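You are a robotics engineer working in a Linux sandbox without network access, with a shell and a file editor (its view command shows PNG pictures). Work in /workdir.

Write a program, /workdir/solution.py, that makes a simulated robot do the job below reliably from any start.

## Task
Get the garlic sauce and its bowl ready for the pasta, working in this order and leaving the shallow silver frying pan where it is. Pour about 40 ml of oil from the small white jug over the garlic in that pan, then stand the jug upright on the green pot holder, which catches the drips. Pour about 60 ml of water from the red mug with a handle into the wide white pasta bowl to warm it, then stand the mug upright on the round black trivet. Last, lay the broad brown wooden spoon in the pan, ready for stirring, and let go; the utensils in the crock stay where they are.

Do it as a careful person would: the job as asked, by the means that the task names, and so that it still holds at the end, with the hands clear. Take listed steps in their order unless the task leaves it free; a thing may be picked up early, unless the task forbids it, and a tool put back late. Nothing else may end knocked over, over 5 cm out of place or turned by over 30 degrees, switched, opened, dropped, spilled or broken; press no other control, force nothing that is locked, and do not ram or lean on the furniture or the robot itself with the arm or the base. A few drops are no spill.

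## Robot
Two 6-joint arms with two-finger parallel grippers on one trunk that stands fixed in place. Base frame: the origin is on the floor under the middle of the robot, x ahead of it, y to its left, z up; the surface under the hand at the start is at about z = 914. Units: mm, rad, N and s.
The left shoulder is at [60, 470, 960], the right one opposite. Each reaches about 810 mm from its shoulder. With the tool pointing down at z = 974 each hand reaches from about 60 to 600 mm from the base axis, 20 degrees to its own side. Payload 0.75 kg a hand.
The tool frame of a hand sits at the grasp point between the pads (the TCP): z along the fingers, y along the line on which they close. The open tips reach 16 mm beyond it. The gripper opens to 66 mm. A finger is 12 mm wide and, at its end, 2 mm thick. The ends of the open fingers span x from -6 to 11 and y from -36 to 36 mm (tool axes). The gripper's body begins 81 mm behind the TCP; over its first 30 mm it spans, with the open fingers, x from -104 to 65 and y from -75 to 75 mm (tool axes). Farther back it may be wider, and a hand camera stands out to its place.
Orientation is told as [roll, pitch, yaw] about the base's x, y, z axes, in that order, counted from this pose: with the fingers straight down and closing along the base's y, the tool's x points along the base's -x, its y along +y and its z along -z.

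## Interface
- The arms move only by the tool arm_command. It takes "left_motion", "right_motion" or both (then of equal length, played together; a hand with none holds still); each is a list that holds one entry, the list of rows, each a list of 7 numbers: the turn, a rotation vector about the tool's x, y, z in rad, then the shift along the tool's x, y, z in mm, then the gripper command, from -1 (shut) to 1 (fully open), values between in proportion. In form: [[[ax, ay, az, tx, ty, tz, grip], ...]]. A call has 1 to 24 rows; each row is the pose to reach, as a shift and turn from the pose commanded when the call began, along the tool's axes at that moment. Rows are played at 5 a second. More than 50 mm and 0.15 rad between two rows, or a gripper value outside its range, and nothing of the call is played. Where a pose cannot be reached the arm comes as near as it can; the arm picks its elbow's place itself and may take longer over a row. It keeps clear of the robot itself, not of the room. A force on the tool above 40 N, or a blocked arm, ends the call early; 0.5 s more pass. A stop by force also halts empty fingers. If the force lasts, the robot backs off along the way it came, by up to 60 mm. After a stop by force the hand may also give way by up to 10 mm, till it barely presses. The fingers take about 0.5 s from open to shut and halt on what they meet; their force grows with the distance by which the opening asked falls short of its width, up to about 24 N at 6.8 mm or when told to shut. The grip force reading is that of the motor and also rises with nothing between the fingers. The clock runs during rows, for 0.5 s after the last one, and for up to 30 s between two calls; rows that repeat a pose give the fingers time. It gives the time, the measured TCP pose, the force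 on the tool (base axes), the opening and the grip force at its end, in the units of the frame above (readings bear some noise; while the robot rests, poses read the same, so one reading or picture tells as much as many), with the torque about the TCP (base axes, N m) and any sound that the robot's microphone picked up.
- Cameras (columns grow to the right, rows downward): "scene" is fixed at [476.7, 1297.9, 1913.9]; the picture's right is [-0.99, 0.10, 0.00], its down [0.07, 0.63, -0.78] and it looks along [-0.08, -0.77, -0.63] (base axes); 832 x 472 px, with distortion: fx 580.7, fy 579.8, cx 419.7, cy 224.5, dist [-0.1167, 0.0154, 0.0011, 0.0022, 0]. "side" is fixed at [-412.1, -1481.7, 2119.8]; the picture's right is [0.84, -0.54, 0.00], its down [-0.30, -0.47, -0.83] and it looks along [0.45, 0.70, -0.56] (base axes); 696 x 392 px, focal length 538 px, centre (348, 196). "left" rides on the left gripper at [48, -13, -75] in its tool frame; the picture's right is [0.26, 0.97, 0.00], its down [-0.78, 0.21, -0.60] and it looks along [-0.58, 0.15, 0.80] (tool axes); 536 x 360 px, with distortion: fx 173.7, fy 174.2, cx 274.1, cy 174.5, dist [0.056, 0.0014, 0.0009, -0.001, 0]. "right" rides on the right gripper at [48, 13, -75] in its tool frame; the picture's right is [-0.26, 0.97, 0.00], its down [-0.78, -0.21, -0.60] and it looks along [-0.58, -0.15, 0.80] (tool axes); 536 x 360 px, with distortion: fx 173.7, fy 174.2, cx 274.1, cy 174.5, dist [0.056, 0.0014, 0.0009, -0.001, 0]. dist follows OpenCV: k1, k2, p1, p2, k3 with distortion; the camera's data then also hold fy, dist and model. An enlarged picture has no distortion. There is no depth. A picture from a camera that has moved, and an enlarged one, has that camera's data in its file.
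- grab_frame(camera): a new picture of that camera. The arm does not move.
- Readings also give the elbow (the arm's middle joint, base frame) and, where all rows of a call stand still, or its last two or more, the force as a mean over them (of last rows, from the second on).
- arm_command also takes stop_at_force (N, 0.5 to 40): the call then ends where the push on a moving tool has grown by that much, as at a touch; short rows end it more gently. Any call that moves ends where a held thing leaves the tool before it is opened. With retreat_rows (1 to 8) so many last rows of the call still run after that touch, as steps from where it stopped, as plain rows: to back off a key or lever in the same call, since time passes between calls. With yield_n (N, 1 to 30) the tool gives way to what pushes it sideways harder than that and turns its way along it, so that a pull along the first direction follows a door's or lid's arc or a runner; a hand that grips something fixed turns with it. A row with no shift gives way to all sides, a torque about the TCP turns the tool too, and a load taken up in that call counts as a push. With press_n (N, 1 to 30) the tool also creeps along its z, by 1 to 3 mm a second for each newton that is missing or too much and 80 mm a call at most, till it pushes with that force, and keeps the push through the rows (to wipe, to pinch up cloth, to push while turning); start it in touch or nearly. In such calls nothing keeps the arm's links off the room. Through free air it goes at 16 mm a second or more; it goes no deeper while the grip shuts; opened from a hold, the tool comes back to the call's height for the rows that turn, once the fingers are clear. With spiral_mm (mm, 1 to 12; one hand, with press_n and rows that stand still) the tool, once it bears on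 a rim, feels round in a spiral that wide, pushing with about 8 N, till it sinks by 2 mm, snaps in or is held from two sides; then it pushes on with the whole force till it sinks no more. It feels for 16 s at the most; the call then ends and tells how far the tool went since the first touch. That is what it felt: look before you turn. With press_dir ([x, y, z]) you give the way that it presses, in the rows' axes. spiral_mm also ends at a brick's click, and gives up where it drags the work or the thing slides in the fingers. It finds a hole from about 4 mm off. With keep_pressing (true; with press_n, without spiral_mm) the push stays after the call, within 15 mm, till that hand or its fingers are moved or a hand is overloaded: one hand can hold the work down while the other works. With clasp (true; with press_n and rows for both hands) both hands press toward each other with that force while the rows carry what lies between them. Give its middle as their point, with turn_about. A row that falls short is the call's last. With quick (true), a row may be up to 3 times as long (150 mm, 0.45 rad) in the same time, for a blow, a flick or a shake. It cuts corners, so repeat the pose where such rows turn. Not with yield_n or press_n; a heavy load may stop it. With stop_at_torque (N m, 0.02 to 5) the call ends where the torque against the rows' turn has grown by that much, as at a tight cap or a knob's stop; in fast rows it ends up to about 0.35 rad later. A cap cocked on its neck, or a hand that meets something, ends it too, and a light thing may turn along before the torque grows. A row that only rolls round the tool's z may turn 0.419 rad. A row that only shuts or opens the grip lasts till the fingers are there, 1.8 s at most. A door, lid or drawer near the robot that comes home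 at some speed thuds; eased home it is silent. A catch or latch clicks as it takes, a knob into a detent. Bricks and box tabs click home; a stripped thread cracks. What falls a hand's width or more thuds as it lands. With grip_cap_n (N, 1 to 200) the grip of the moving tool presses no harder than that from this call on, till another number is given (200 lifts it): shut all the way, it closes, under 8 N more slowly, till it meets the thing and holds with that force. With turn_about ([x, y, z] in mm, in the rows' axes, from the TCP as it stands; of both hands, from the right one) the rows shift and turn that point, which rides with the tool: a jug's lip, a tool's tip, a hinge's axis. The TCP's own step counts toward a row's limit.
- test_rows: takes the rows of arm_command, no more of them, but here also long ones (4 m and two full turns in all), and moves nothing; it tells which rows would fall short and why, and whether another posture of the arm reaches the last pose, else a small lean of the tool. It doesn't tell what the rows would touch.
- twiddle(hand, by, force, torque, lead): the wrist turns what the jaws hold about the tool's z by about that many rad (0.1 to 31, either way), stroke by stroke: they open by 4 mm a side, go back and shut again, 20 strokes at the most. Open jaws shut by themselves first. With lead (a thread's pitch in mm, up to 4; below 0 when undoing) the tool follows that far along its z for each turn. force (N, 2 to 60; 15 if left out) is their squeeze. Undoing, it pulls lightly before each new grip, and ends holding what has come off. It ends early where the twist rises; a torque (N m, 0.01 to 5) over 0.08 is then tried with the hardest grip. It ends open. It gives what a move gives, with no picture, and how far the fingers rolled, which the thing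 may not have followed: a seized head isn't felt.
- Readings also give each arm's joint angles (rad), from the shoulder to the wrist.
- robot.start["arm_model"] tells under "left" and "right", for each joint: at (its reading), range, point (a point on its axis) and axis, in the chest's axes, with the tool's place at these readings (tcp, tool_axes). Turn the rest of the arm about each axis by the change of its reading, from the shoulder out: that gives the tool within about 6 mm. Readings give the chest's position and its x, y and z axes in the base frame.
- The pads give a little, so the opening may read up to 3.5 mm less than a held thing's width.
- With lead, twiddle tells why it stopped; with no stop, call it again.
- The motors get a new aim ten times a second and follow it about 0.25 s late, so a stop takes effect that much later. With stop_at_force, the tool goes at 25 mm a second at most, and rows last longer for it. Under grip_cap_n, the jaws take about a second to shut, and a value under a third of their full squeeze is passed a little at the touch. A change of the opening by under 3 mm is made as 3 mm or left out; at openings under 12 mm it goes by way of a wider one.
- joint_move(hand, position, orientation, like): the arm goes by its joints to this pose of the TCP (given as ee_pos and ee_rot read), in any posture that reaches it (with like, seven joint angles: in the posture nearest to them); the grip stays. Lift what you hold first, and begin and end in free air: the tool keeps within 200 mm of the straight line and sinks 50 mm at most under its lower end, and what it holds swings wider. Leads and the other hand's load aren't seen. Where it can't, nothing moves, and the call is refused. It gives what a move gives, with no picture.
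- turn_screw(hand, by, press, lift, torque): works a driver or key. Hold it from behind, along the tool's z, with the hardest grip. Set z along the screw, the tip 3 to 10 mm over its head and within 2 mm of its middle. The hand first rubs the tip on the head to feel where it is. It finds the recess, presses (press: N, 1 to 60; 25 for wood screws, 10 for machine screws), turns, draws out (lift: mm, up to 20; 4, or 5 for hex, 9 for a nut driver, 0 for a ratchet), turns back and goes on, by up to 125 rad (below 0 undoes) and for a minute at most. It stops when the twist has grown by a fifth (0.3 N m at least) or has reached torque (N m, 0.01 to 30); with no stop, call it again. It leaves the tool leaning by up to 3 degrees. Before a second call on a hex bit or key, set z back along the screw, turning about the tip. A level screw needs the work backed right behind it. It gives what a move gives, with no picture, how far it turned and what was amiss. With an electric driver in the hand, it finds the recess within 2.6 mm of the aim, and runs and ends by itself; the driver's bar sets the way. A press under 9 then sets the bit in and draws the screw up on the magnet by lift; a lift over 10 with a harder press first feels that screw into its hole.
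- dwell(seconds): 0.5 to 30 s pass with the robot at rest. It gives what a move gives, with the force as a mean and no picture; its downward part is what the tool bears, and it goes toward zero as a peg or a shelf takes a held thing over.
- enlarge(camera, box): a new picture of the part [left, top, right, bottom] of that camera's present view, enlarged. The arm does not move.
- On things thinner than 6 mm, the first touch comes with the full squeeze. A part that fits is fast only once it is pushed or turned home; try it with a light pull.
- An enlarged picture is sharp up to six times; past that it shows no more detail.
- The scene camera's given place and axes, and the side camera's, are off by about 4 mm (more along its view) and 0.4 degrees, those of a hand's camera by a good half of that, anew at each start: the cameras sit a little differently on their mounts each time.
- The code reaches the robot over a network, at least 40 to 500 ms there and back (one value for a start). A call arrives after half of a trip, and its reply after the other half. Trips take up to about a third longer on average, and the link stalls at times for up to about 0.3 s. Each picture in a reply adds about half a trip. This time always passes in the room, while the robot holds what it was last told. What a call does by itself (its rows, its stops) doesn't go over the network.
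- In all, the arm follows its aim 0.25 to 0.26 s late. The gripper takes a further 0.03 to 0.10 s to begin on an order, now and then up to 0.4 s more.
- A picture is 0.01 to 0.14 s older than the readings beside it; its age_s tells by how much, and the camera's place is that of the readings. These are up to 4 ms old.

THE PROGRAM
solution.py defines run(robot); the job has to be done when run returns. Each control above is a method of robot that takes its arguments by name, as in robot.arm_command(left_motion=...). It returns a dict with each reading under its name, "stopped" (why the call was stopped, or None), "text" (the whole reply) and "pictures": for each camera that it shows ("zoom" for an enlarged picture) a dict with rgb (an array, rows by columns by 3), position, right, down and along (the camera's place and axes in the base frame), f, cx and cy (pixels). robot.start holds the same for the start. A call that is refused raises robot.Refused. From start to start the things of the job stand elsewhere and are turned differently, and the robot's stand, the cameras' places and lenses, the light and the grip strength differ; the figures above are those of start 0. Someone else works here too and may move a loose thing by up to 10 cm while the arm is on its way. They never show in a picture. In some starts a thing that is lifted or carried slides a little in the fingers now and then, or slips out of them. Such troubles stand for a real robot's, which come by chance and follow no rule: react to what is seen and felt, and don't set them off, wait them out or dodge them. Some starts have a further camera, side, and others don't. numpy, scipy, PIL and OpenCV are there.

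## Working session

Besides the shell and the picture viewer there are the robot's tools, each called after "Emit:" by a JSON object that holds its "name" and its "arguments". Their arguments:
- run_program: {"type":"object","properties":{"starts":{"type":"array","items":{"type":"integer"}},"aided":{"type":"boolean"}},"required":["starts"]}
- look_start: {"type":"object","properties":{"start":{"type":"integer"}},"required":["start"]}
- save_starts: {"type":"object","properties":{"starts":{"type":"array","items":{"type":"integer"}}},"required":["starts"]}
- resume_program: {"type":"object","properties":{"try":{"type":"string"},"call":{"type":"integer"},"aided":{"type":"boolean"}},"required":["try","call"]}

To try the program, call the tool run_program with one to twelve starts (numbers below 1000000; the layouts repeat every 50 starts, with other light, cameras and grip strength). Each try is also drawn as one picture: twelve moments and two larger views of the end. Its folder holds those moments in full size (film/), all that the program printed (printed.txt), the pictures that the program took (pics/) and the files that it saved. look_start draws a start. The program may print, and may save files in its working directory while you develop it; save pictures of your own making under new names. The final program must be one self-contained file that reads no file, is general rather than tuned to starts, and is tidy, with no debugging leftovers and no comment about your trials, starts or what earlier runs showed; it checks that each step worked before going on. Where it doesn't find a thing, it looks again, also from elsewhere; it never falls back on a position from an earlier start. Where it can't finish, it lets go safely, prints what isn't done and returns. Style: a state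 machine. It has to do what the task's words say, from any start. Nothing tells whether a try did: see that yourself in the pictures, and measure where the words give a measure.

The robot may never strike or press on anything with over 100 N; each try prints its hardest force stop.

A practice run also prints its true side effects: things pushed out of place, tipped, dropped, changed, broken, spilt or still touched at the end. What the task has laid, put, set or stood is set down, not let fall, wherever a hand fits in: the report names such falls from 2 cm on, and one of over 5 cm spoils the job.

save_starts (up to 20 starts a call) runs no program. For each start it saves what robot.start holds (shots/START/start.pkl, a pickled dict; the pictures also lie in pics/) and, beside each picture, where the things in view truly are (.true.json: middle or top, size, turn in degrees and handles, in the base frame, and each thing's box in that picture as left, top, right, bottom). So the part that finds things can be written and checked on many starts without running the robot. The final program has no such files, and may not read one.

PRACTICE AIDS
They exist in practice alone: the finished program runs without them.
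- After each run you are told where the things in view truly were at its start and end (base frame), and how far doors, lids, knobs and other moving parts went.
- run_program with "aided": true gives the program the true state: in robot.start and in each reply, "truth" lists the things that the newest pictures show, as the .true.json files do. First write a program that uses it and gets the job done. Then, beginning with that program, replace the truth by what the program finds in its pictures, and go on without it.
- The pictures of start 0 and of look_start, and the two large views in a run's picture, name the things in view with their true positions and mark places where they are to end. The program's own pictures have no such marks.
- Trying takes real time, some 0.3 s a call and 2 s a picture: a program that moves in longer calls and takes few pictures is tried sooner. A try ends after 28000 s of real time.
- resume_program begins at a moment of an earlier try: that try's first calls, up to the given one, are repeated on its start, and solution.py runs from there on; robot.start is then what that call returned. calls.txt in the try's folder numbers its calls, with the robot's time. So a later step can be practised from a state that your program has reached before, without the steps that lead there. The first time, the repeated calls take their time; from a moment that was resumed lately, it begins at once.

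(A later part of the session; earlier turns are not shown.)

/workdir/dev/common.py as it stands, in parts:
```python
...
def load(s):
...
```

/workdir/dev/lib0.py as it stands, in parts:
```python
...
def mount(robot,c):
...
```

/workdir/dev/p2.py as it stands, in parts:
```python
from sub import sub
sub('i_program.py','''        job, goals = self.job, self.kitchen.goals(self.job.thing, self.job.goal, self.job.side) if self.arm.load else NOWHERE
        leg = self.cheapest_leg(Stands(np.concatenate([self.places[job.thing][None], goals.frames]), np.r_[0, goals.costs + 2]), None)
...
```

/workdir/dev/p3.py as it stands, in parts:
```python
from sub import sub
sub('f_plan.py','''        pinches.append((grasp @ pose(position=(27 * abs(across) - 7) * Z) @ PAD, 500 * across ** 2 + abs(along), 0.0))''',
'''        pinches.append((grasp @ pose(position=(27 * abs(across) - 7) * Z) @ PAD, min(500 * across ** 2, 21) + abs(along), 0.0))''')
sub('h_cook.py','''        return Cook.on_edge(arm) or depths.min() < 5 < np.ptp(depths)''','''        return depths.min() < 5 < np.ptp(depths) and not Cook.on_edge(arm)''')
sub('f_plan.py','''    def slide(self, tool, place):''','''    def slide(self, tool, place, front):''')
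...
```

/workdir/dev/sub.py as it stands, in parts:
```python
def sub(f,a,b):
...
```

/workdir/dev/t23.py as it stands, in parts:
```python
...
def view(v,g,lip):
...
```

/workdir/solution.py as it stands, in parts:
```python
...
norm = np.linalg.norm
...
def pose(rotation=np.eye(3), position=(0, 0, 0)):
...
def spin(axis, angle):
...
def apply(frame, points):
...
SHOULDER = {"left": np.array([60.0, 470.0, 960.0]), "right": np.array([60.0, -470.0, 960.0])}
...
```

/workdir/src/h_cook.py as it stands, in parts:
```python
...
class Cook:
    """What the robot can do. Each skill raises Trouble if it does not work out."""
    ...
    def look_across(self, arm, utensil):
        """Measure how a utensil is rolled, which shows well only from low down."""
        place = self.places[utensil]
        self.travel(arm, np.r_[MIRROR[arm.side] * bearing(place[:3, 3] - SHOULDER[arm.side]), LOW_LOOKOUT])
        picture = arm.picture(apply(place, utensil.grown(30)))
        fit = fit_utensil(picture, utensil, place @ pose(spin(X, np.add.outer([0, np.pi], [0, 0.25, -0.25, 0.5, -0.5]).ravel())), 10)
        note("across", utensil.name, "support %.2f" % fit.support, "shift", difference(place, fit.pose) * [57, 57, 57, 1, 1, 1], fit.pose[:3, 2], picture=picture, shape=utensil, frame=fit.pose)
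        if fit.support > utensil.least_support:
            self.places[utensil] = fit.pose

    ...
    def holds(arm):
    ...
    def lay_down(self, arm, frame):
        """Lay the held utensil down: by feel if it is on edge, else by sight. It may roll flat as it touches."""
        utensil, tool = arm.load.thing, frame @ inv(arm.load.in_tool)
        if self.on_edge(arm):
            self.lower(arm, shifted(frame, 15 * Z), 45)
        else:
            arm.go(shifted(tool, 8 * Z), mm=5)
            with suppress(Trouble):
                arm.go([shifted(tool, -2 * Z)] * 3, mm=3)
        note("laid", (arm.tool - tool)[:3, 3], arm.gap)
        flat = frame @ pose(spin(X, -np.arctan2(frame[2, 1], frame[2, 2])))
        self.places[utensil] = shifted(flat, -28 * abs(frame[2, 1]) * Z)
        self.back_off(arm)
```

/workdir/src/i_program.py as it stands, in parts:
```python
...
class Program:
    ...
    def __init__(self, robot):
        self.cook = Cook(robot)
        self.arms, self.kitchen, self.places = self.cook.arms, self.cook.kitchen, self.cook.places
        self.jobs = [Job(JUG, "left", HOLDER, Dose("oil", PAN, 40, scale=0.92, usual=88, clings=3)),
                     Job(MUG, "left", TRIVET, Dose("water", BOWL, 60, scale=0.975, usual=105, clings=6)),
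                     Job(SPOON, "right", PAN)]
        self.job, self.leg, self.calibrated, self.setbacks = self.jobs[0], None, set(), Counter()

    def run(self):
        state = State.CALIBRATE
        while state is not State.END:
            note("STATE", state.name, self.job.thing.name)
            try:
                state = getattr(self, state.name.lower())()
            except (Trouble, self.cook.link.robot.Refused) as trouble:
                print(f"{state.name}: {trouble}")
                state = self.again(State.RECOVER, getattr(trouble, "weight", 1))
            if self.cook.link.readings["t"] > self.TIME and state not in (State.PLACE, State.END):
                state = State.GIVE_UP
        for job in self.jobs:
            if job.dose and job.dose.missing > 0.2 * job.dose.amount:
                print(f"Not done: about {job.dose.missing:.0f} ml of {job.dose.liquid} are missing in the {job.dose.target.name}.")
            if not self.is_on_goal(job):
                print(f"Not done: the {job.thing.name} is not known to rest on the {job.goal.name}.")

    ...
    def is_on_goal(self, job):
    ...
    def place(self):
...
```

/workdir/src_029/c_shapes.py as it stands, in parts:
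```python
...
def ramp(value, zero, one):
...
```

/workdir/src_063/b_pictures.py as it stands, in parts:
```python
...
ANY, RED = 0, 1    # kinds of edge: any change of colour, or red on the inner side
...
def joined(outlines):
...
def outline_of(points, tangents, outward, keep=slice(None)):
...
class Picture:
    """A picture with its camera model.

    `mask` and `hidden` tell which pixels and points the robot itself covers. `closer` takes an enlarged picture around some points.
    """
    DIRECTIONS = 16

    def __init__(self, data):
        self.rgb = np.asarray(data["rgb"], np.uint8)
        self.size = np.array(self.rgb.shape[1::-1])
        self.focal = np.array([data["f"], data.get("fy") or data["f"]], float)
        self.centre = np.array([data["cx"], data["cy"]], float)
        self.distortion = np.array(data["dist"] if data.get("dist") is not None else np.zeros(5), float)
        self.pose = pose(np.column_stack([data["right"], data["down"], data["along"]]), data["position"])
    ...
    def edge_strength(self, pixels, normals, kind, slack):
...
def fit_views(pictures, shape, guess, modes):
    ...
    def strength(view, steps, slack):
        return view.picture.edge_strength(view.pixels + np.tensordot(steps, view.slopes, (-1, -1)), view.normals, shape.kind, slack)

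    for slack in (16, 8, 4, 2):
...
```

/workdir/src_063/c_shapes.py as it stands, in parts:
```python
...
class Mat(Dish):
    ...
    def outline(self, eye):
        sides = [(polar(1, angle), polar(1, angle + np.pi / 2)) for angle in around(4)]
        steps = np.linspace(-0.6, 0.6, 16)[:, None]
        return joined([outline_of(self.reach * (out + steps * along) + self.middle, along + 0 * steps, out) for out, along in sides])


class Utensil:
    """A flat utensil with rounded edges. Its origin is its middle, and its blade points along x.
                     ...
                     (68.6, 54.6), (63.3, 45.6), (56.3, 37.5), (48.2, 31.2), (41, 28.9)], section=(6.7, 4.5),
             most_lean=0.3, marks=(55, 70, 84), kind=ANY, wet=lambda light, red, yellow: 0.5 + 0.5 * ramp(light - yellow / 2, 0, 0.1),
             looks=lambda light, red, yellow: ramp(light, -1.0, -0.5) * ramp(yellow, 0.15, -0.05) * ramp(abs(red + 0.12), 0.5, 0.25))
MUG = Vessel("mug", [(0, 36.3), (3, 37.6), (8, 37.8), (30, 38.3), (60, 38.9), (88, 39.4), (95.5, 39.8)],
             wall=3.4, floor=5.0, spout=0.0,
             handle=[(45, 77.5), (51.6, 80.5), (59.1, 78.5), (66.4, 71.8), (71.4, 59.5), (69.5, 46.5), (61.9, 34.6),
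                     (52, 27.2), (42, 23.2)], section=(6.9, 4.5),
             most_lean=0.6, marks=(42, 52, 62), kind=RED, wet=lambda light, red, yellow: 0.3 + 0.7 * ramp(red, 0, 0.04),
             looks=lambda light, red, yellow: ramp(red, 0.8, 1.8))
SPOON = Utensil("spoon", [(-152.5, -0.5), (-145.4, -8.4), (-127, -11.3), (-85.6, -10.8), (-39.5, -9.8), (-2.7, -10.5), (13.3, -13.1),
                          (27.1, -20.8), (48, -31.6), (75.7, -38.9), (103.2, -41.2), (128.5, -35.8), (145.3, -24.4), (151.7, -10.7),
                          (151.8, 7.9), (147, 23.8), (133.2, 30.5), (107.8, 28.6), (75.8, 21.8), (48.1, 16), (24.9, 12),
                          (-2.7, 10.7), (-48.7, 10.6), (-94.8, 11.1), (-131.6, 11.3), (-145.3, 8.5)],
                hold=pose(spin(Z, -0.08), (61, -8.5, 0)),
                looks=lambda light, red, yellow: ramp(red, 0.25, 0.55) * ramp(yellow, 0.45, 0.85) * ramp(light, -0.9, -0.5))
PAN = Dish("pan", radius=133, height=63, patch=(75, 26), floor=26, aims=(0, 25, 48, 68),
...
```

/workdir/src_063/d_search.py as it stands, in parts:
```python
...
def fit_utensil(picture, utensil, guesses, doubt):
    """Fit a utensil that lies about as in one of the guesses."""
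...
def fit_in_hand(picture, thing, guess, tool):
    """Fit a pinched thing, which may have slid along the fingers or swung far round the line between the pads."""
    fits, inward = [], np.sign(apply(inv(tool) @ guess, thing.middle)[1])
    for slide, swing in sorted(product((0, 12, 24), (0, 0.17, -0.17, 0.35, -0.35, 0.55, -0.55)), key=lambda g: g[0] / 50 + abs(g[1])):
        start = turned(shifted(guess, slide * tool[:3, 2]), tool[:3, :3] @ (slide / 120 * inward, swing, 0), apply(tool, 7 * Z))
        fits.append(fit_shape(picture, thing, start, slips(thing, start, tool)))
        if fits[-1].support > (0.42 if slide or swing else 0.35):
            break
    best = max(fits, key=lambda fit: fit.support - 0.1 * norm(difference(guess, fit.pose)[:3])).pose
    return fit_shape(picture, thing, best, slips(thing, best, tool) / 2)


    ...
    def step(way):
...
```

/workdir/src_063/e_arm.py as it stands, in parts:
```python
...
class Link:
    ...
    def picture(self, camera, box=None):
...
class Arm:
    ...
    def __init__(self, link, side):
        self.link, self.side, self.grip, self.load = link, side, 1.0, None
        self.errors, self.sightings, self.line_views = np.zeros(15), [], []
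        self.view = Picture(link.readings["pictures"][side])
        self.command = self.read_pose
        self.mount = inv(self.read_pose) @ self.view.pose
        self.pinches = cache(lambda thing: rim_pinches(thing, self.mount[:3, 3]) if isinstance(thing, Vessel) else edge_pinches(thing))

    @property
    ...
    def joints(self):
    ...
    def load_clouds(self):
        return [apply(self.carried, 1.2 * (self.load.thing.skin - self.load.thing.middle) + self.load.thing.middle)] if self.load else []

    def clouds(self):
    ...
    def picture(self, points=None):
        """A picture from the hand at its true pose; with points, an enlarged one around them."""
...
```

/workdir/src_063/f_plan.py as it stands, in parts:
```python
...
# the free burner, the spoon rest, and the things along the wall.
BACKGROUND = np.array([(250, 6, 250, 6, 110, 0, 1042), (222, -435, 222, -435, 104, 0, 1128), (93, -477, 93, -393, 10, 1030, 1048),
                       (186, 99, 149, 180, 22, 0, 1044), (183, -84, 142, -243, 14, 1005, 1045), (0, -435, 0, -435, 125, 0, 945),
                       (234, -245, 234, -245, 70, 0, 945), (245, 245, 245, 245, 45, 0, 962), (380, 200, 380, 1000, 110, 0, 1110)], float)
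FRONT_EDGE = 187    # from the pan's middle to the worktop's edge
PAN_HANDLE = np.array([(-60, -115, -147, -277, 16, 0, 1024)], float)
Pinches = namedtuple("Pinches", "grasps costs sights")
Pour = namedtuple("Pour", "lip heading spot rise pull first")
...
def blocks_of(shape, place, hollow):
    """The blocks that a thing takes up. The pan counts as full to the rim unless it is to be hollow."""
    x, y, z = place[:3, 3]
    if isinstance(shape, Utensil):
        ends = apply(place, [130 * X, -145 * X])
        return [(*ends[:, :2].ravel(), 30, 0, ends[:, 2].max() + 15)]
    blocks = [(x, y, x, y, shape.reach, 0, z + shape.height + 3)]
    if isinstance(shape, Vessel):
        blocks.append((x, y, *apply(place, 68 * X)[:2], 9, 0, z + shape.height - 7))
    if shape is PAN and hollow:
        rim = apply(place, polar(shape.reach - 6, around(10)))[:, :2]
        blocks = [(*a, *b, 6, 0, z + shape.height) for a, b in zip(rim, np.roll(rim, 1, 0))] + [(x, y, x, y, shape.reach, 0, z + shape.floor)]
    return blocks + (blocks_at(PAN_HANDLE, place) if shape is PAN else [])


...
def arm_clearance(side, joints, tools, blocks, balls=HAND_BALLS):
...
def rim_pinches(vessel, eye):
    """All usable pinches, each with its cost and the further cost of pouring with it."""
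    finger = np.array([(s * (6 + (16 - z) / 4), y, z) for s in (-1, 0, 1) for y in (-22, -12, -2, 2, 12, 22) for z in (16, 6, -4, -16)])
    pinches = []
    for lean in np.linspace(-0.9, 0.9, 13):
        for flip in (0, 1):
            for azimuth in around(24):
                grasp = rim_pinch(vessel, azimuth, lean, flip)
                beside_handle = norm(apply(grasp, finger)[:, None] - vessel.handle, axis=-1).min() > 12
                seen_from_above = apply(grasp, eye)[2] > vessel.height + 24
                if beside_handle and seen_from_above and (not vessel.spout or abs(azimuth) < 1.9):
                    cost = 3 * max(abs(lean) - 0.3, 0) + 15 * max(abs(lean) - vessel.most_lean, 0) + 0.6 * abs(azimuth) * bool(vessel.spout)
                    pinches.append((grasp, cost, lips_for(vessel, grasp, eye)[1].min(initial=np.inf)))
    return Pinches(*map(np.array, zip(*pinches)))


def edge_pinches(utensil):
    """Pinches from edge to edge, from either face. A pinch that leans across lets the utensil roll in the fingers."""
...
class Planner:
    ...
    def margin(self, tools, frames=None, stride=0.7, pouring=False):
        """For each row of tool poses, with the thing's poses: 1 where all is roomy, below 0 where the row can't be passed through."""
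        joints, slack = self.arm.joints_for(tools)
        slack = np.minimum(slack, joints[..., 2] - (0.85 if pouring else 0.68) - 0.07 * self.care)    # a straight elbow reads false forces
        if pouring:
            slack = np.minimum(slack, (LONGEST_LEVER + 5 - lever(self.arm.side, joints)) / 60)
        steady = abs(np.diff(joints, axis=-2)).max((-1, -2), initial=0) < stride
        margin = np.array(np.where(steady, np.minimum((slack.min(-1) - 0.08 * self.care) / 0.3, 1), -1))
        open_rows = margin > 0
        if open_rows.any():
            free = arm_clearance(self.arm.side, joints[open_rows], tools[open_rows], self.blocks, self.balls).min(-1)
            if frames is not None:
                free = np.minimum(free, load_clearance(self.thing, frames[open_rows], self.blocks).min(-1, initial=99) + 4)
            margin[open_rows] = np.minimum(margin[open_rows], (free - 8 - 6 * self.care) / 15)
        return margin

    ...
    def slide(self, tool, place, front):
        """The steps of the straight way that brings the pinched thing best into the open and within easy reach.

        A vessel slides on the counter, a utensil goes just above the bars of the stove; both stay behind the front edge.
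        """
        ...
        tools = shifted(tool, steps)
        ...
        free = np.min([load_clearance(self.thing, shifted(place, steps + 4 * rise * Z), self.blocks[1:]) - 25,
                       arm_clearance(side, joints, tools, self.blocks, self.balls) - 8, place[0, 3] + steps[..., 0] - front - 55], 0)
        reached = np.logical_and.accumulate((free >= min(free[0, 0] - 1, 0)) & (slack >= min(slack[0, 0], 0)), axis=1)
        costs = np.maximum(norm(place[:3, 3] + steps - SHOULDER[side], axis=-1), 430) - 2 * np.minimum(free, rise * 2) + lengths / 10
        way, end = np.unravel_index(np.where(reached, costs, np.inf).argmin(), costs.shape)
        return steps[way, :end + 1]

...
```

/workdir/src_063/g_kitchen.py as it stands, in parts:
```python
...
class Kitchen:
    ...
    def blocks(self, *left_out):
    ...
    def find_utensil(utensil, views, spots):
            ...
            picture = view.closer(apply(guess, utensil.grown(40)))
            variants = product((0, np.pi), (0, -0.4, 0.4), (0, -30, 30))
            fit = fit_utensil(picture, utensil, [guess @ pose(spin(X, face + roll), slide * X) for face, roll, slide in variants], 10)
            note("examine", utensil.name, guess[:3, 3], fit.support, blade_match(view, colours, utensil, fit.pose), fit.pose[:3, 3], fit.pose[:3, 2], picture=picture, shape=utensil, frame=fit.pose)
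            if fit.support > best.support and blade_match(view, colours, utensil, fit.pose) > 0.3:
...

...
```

```bash
cd /workdir/dev && python3 - <<'E'
from sub import sub
sub('b_pictures.py','''    `mask` and `hidden` tell which pixels and points the robot itself covers. `closer` takes an enlarged picture around some points.
''','''    `mask` and `hidden` tell which pixels and points the robot itself covers.
    `closer` takes an enlarged picture around some points.
''')
sub('b_pictures.py','''        return view.picture.edge_strength(view.pixels + np.tensordot(steps, view.slopes, (-1, -1)), view.normals, shape.kind, slack)
''','''        pixels = view.pixels + np.tensordot(steps, view.slopes, (-1, -1))
        return view.picture.edge_strength(pixels, view.normals, shape.kind, slack)
''')
sub('c_shapes.py','''        return joined([outline_of(self.reach * (out + steps * along) + self.middle, along + 0 * steps, out) for out, along in sides])
''','''        return joined([outline_of(self.reach * (out + steps * along) + self.middle, along + 0 * steps, out)
                       for out, along in sides])
''')
sub('c_shapes.py','''             most_lean=0.3, marks=(55, 70, 84), kind=ANY, wet=lambda light, red, yellow: 0.5 + 0.5 * ramp(light - yellow / 2, 0, 0.1),
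             looks=lambda light, red, yellow: ramp(light, -1.0, -0.5) * ramp(yellow, 0.15, -0.05) * ramp(abs(red + 0.12), 0.5, 0.25))
''','''             most_lean=0.3, marks=(55, 70, 84), kind=ANY,
             wet=lambda light, red, yellow: 0.5 + 0.5 * ramp(light - yellow / 2, 0, 0.1),
             looks=lambda light, red, yellow: (ramp(light, -1.0, -0.5) * ramp(yellow, 0.15, -0.05)
                                               * ramp(abs(red + 0.12), 0.5, 0.25)))
''')
sub('c_shapes.py','''             most_lean=0.6, marks=(42, 52, 62), kind=RED, wet=lambda light, red, yellow: 0.3 + 0.7 * ramp(red, 0, 0.04),
''','''             most_lean=0.6, marks=(42, 52, 62), kind=RED,
             wet=lambda light, red, yellow: 0.3 + 0.7 * ramp(red, 0, 0.04),
''')
sub('c_shapes.py','''SPOON = Utensil("spoon", [(-152.5, -0.5), (-145.4, -8.4), (-127, -11.3), (-85.6, -10.8), (-39.5, -9.8), (-2.7, -10.5), (13.3, -13.1),
                          (27.1, -20.8), (48, -31.6), (75.7, -38.9), (103.2, -41.2), (128.5, -35.8), (145.3, -24.4), (151.7, -10.7),
                          (151.8, 7.9), (147, 23.8), (133.2, 30.5), (107.8, 28.6), (75.8, 21.8), (48.1, 16), (24.9, 12),
                          (-2.7, 10.7), (-48.7, 10.6), (-94.8, 11.1), (-131.6, 11.3), (-145.3, 8.5)],
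''','''SPOON = Utensil("spoon", [(-152.5, -0.5), (-145.4, -8.4), (-127, -11.3), (-85.6, -10.8), (-39.5, -9.8), (-2.7, -10.5),
                          (13.3, -13.1), (27.1, -20.8), (48, -31.6), (75.7, -38.9), (103.2, -41.2), (128.5, -35.8),
                          (145.3, -24.4), (151.7, -10.7), (151.8, 7.9), (147, 23.8), (133.2, 30.5), (107.8, 28.6),
                          (75.8, 21.8), (48.1, 16), (24.9, 12), (-2.7, 10.7), (-48.7, 10.6), (-94.8, 11.1),
                          (-131.6, 11.3), (-145.3, 8.5)],
''')
sub('d_search.py','''    for slide, swing in sorted(product((0, 12, 24), (0, 0.17, -0.17, 0.35, -0.35, 0.55, -0.55)), key=lambda g: g[0] / 50 + abs(g[1])):
''','''    changes = product((0, 12, 24), (0, 0.17, -0.17, 0.35, -0.35, 0.55, -0.55))
    for slide, swing in sorted(changes, key=lambda change: change[0] / 50 + abs(change[1])):
''')
sub('e_arm.py','''        self.pinches = cache(lambda thing: rim_pinches(thing, self.mount[:3, 3]) if isinstance(thing, Vessel) else edge_pinches(thing))
''','''        self.pinches = cache(lambda thing: (rim_pinches(thing, self.mount[:3, 3]) if isinstance(thing, Vessel)
                                            else edge_pinches(thing)))
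''')
sub('e_arm.py','''        return [apply(self.carried, 1.2 * (self.load.thing.skin - self.load.thing.middle) + self.load.thing.middle)] if self.load else []
''','''        return [apply(self.carried, 1.2 * self.load.thing.skin - 0.2 * self.load.thing.middle)] if self.load else []
''')
sub('f_plan.py','''BACKGROUND = np.array([(250, 6, 250, 6, 110, 0, 1042), (222, -435, 222, -435, 104, 0, 1128), (93, -477, 93, -393, 10, 1030, 1048),
                       (186, 99, 149, 180, 22, 0, 1044), (183, -84, 142, -243, 14, 1005, 1045), (0, -435, 0, -435, 125, 0, 945),
                       (234, -245, 234, -245, 70, 0, 945), (245, 245, 245, 245, 45, 0, 962), (380, 200, 380, 1000, 110, 0, 1110)], float)
''','''BACKGROUND = np.array([(250, 6, 250, 6, 110, 0, 1042), (222, -435, 222, -435, 104, 0, 1128),
                       (93, -477, 93, -393, 10, 1030, 1048), (186, 99, 149, 180, 22, 0, 1044),
                       (183, -84, 142, -243, 14, 1005, 1045), (0, -435, 0, -435, 125, 0, 945),
                       (234, -245, 234, -245, 70, 0, 945), (245, 245, 245, 245, 45, 0, 962),
                       (380, 200, 380, 1000, 110, 0, 1110)], float)
''')
sub('f_plan.py','''        blocks = [(*a, *b, 6, 0, z + shape.height) for a, b in zip(rim, np.roll(rim, 1, 0))] + [(x, y, x, y, shape.reach, 0, z + shape.floor)]
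''','''        blocks = [(*a, *b, 6, 0, z + shape.height) for a, b in zip(rim, np.roll(rim, 1, 0))]
        blocks.append((x, y, x, y, shape.reach, 0, z + shape.floor))
''')
sub('f_plan.py','''    finger = np.array([(s * (6 + (16 - z) / 4), y, z) for s in (-1, 0, 1) for y in (-22, -12, -2, 2, 12, 22) for z in (16, 6, -4, -16)])
''','''    finger = np.array([(side * (6 + (16 - z) / 4), y, z)
                       for side, y, z in product((-1, 0, 1), (-22, -12, -2, 2, 12, 22), (16, 6, -4, -16))])
''')
sub('f_plan.py','''                    cost = 3 * max(abs(lean) - 0.3, 0) + 15 * max(abs(lean) - vessel.most_lean, 0) + 0.6 * abs(azimuth) * bool(vessel.spout)
''','''                    cost = 3 * max(abs(lean) - 0.3, 0) + 15 * max(abs(lean) - vessel.most_lean, 0)
                    cost += 0.6 * abs(azimuth) * bool(vessel.spout)
''')
sub('f_plan.py','''    pinches = []
    for face, flip, across, along in product((0, np.pi), (0, np.pi), (0, 0.07, -0.07, 0.13, -0.13, 0.2, -0.2, 0.33, -0.33), np.linspace(-0.45, 0.45, 13)):
''','''    pinches, leans = [], (0, 0.07, -0.07, 0.13, -0.13, 0.2, -0.2, 0.33, -0.33)
    for face, flip, across, along in product((0, np.pi), (0, np.pi), leans, np.linspace(-0.45, 0.45, 13)):
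''')
sub('f_plan.py','''        """For each row of tool poses, with the thing's poses: 1 where all is roomy, below 0 where the row can't be passed through."""
''','''        """For each row of tool poses, with the thing's poses: 1 where all is roomy, below 0 where there is no way through."""
''')
sub('f_plan.py','''        slack = np.minimum(slack, joints[..., 2] - (0.85 if pouring else 0.68) - 0.07 * self.care)    # a straight elbow reads false forces
''','''        least_bend = (0.85 if pouring else 0.68) + 0.07 * self.care    # a straight elbow reads false forces
        slack = np.minimum(slack, joints[..., 2] - least_bend)
''')
sub('f_plan.py','''                       arm_clearance(side, joints, tools, self.blocks, self.balls) - 8, place[0, 3] + steps[..., 0] - front - 55], 0)
''','''                       arm_clearance(side, joints, tools, self.blocks, self.balls) - 8,
                       place[0, 3] + steps[..., 0] - front - 55], 0)
''')
sub('f_plan.py','''        costs = np.maximum(norm(place[:3, 3] + steps - SHOULDER[side], axis=-1), 430) - 2 * np.minimum(free, rise * 2) + lengths / 10
''','''        distances = np.maximum(norm(place[:3, 3] + steps - SHOULDER[side], axis=-1), 430)
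        costs = distances - 2 * np.minimum(free, rise * 2) + lengths / 10
''')
sub('g_kitchen.py','''            variants = product((0, np.pi), (0, -0.4, 0.4), (0, -30, 30))
            fit = fit_utensil(picture, utensil, [guess @ pose(spin(X, face + roll), slide * X) for face, roll, slide in variants], 10)
''','''            variants = [guess @ pose(spin(X, face + roll), slide * X)
                        for face, roll, slide in product((0, np.pi), (0, -0.4, 0.4), (0, -30, 30))]
            fit = fit_utensil(picture, utensil, variants, 10)
''')
sub('h_cook.py','''        fit = fit_utensil(picture, utensil, place @ pose(spin(X, np.add.outer([0, np.pi], [0, 0.25, -0.25, 0.5, -0.5]).ravel())), 10)
''','''        rolls = np.add.outer([0, np.pi], [0, 0.25, -0.25, 0.5, -0.5]).ravel()
        fit = fit_utensil(picture, utensil, place @ pose(spin(X, rolls)), 10)
''')
sub('i_program.py','''        for job in self.jobs:
            if job.dose and job.dose.missing > 0.2 * job.dose.amount:
                print(f"Not done: about {job.dose.missing:.0f} ml of {job.dose.liquid} are missing in the {job.dose.target.name}.")
            if not self.is_on_goal(job):
''','''        self.report()

    def report(self):
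        for job in self.jobs:
            dose = job.dose
            if dose and dose.missing > 0.2 * dose.amount:
                print(f"Not done: about {dose.missing:.0f} ml of {dose.liquid} are missing in the {dose.target.name}.")
            if not self.is_on_goal(job):
''')
sub('i_program.py','''        self.cook = Cook(robot)
''','''        self.cook, self.troubles = Cook(robot), (Trouble, robot.Refused)
''')
sub('i_program.py','except (Trouble, self.cook.link.robot.Refused) as trouble:','except self.troubles as trouble:')
sub('i_program.py','''            with suppress(Trouble):
                if self.cook.holds(arm):
                    step(arm)
        with suppress(Trouble):
''','''            with suppress(*self.troubles):
                if self.cook.holds(arm):
                    step(arm)
        with suppress(*self.troubles):
''')
E
cd /workdir; dev/final.sh; grep -c note solution.py; grep -n "note" solution.py; python3 -c "import solution"; cp solution.py final_064.py; cp -r src src_064; free -m; df -h /workdir | tail -1
```

```text
unused {'run'}
unused methods {'plan', '__init__', 'give_up', 'survey', 'recover'}
unused attrs set()
unused in patch {'eye'}
unused in outline {'eye'}
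unused in outline {'eye'}
unused in outline {'eye'}
2126 lines; long: []
1
1519:        """Whether the thing shows clearly better somewhere near than where it was; if so, note its new place."""
               total        used        free      shared  buff/cache   available
Mem:            3984         421        3446          13         372        3563
Swap:              0           0           0
/dev/vda        252G   15G   67G  19% /
```

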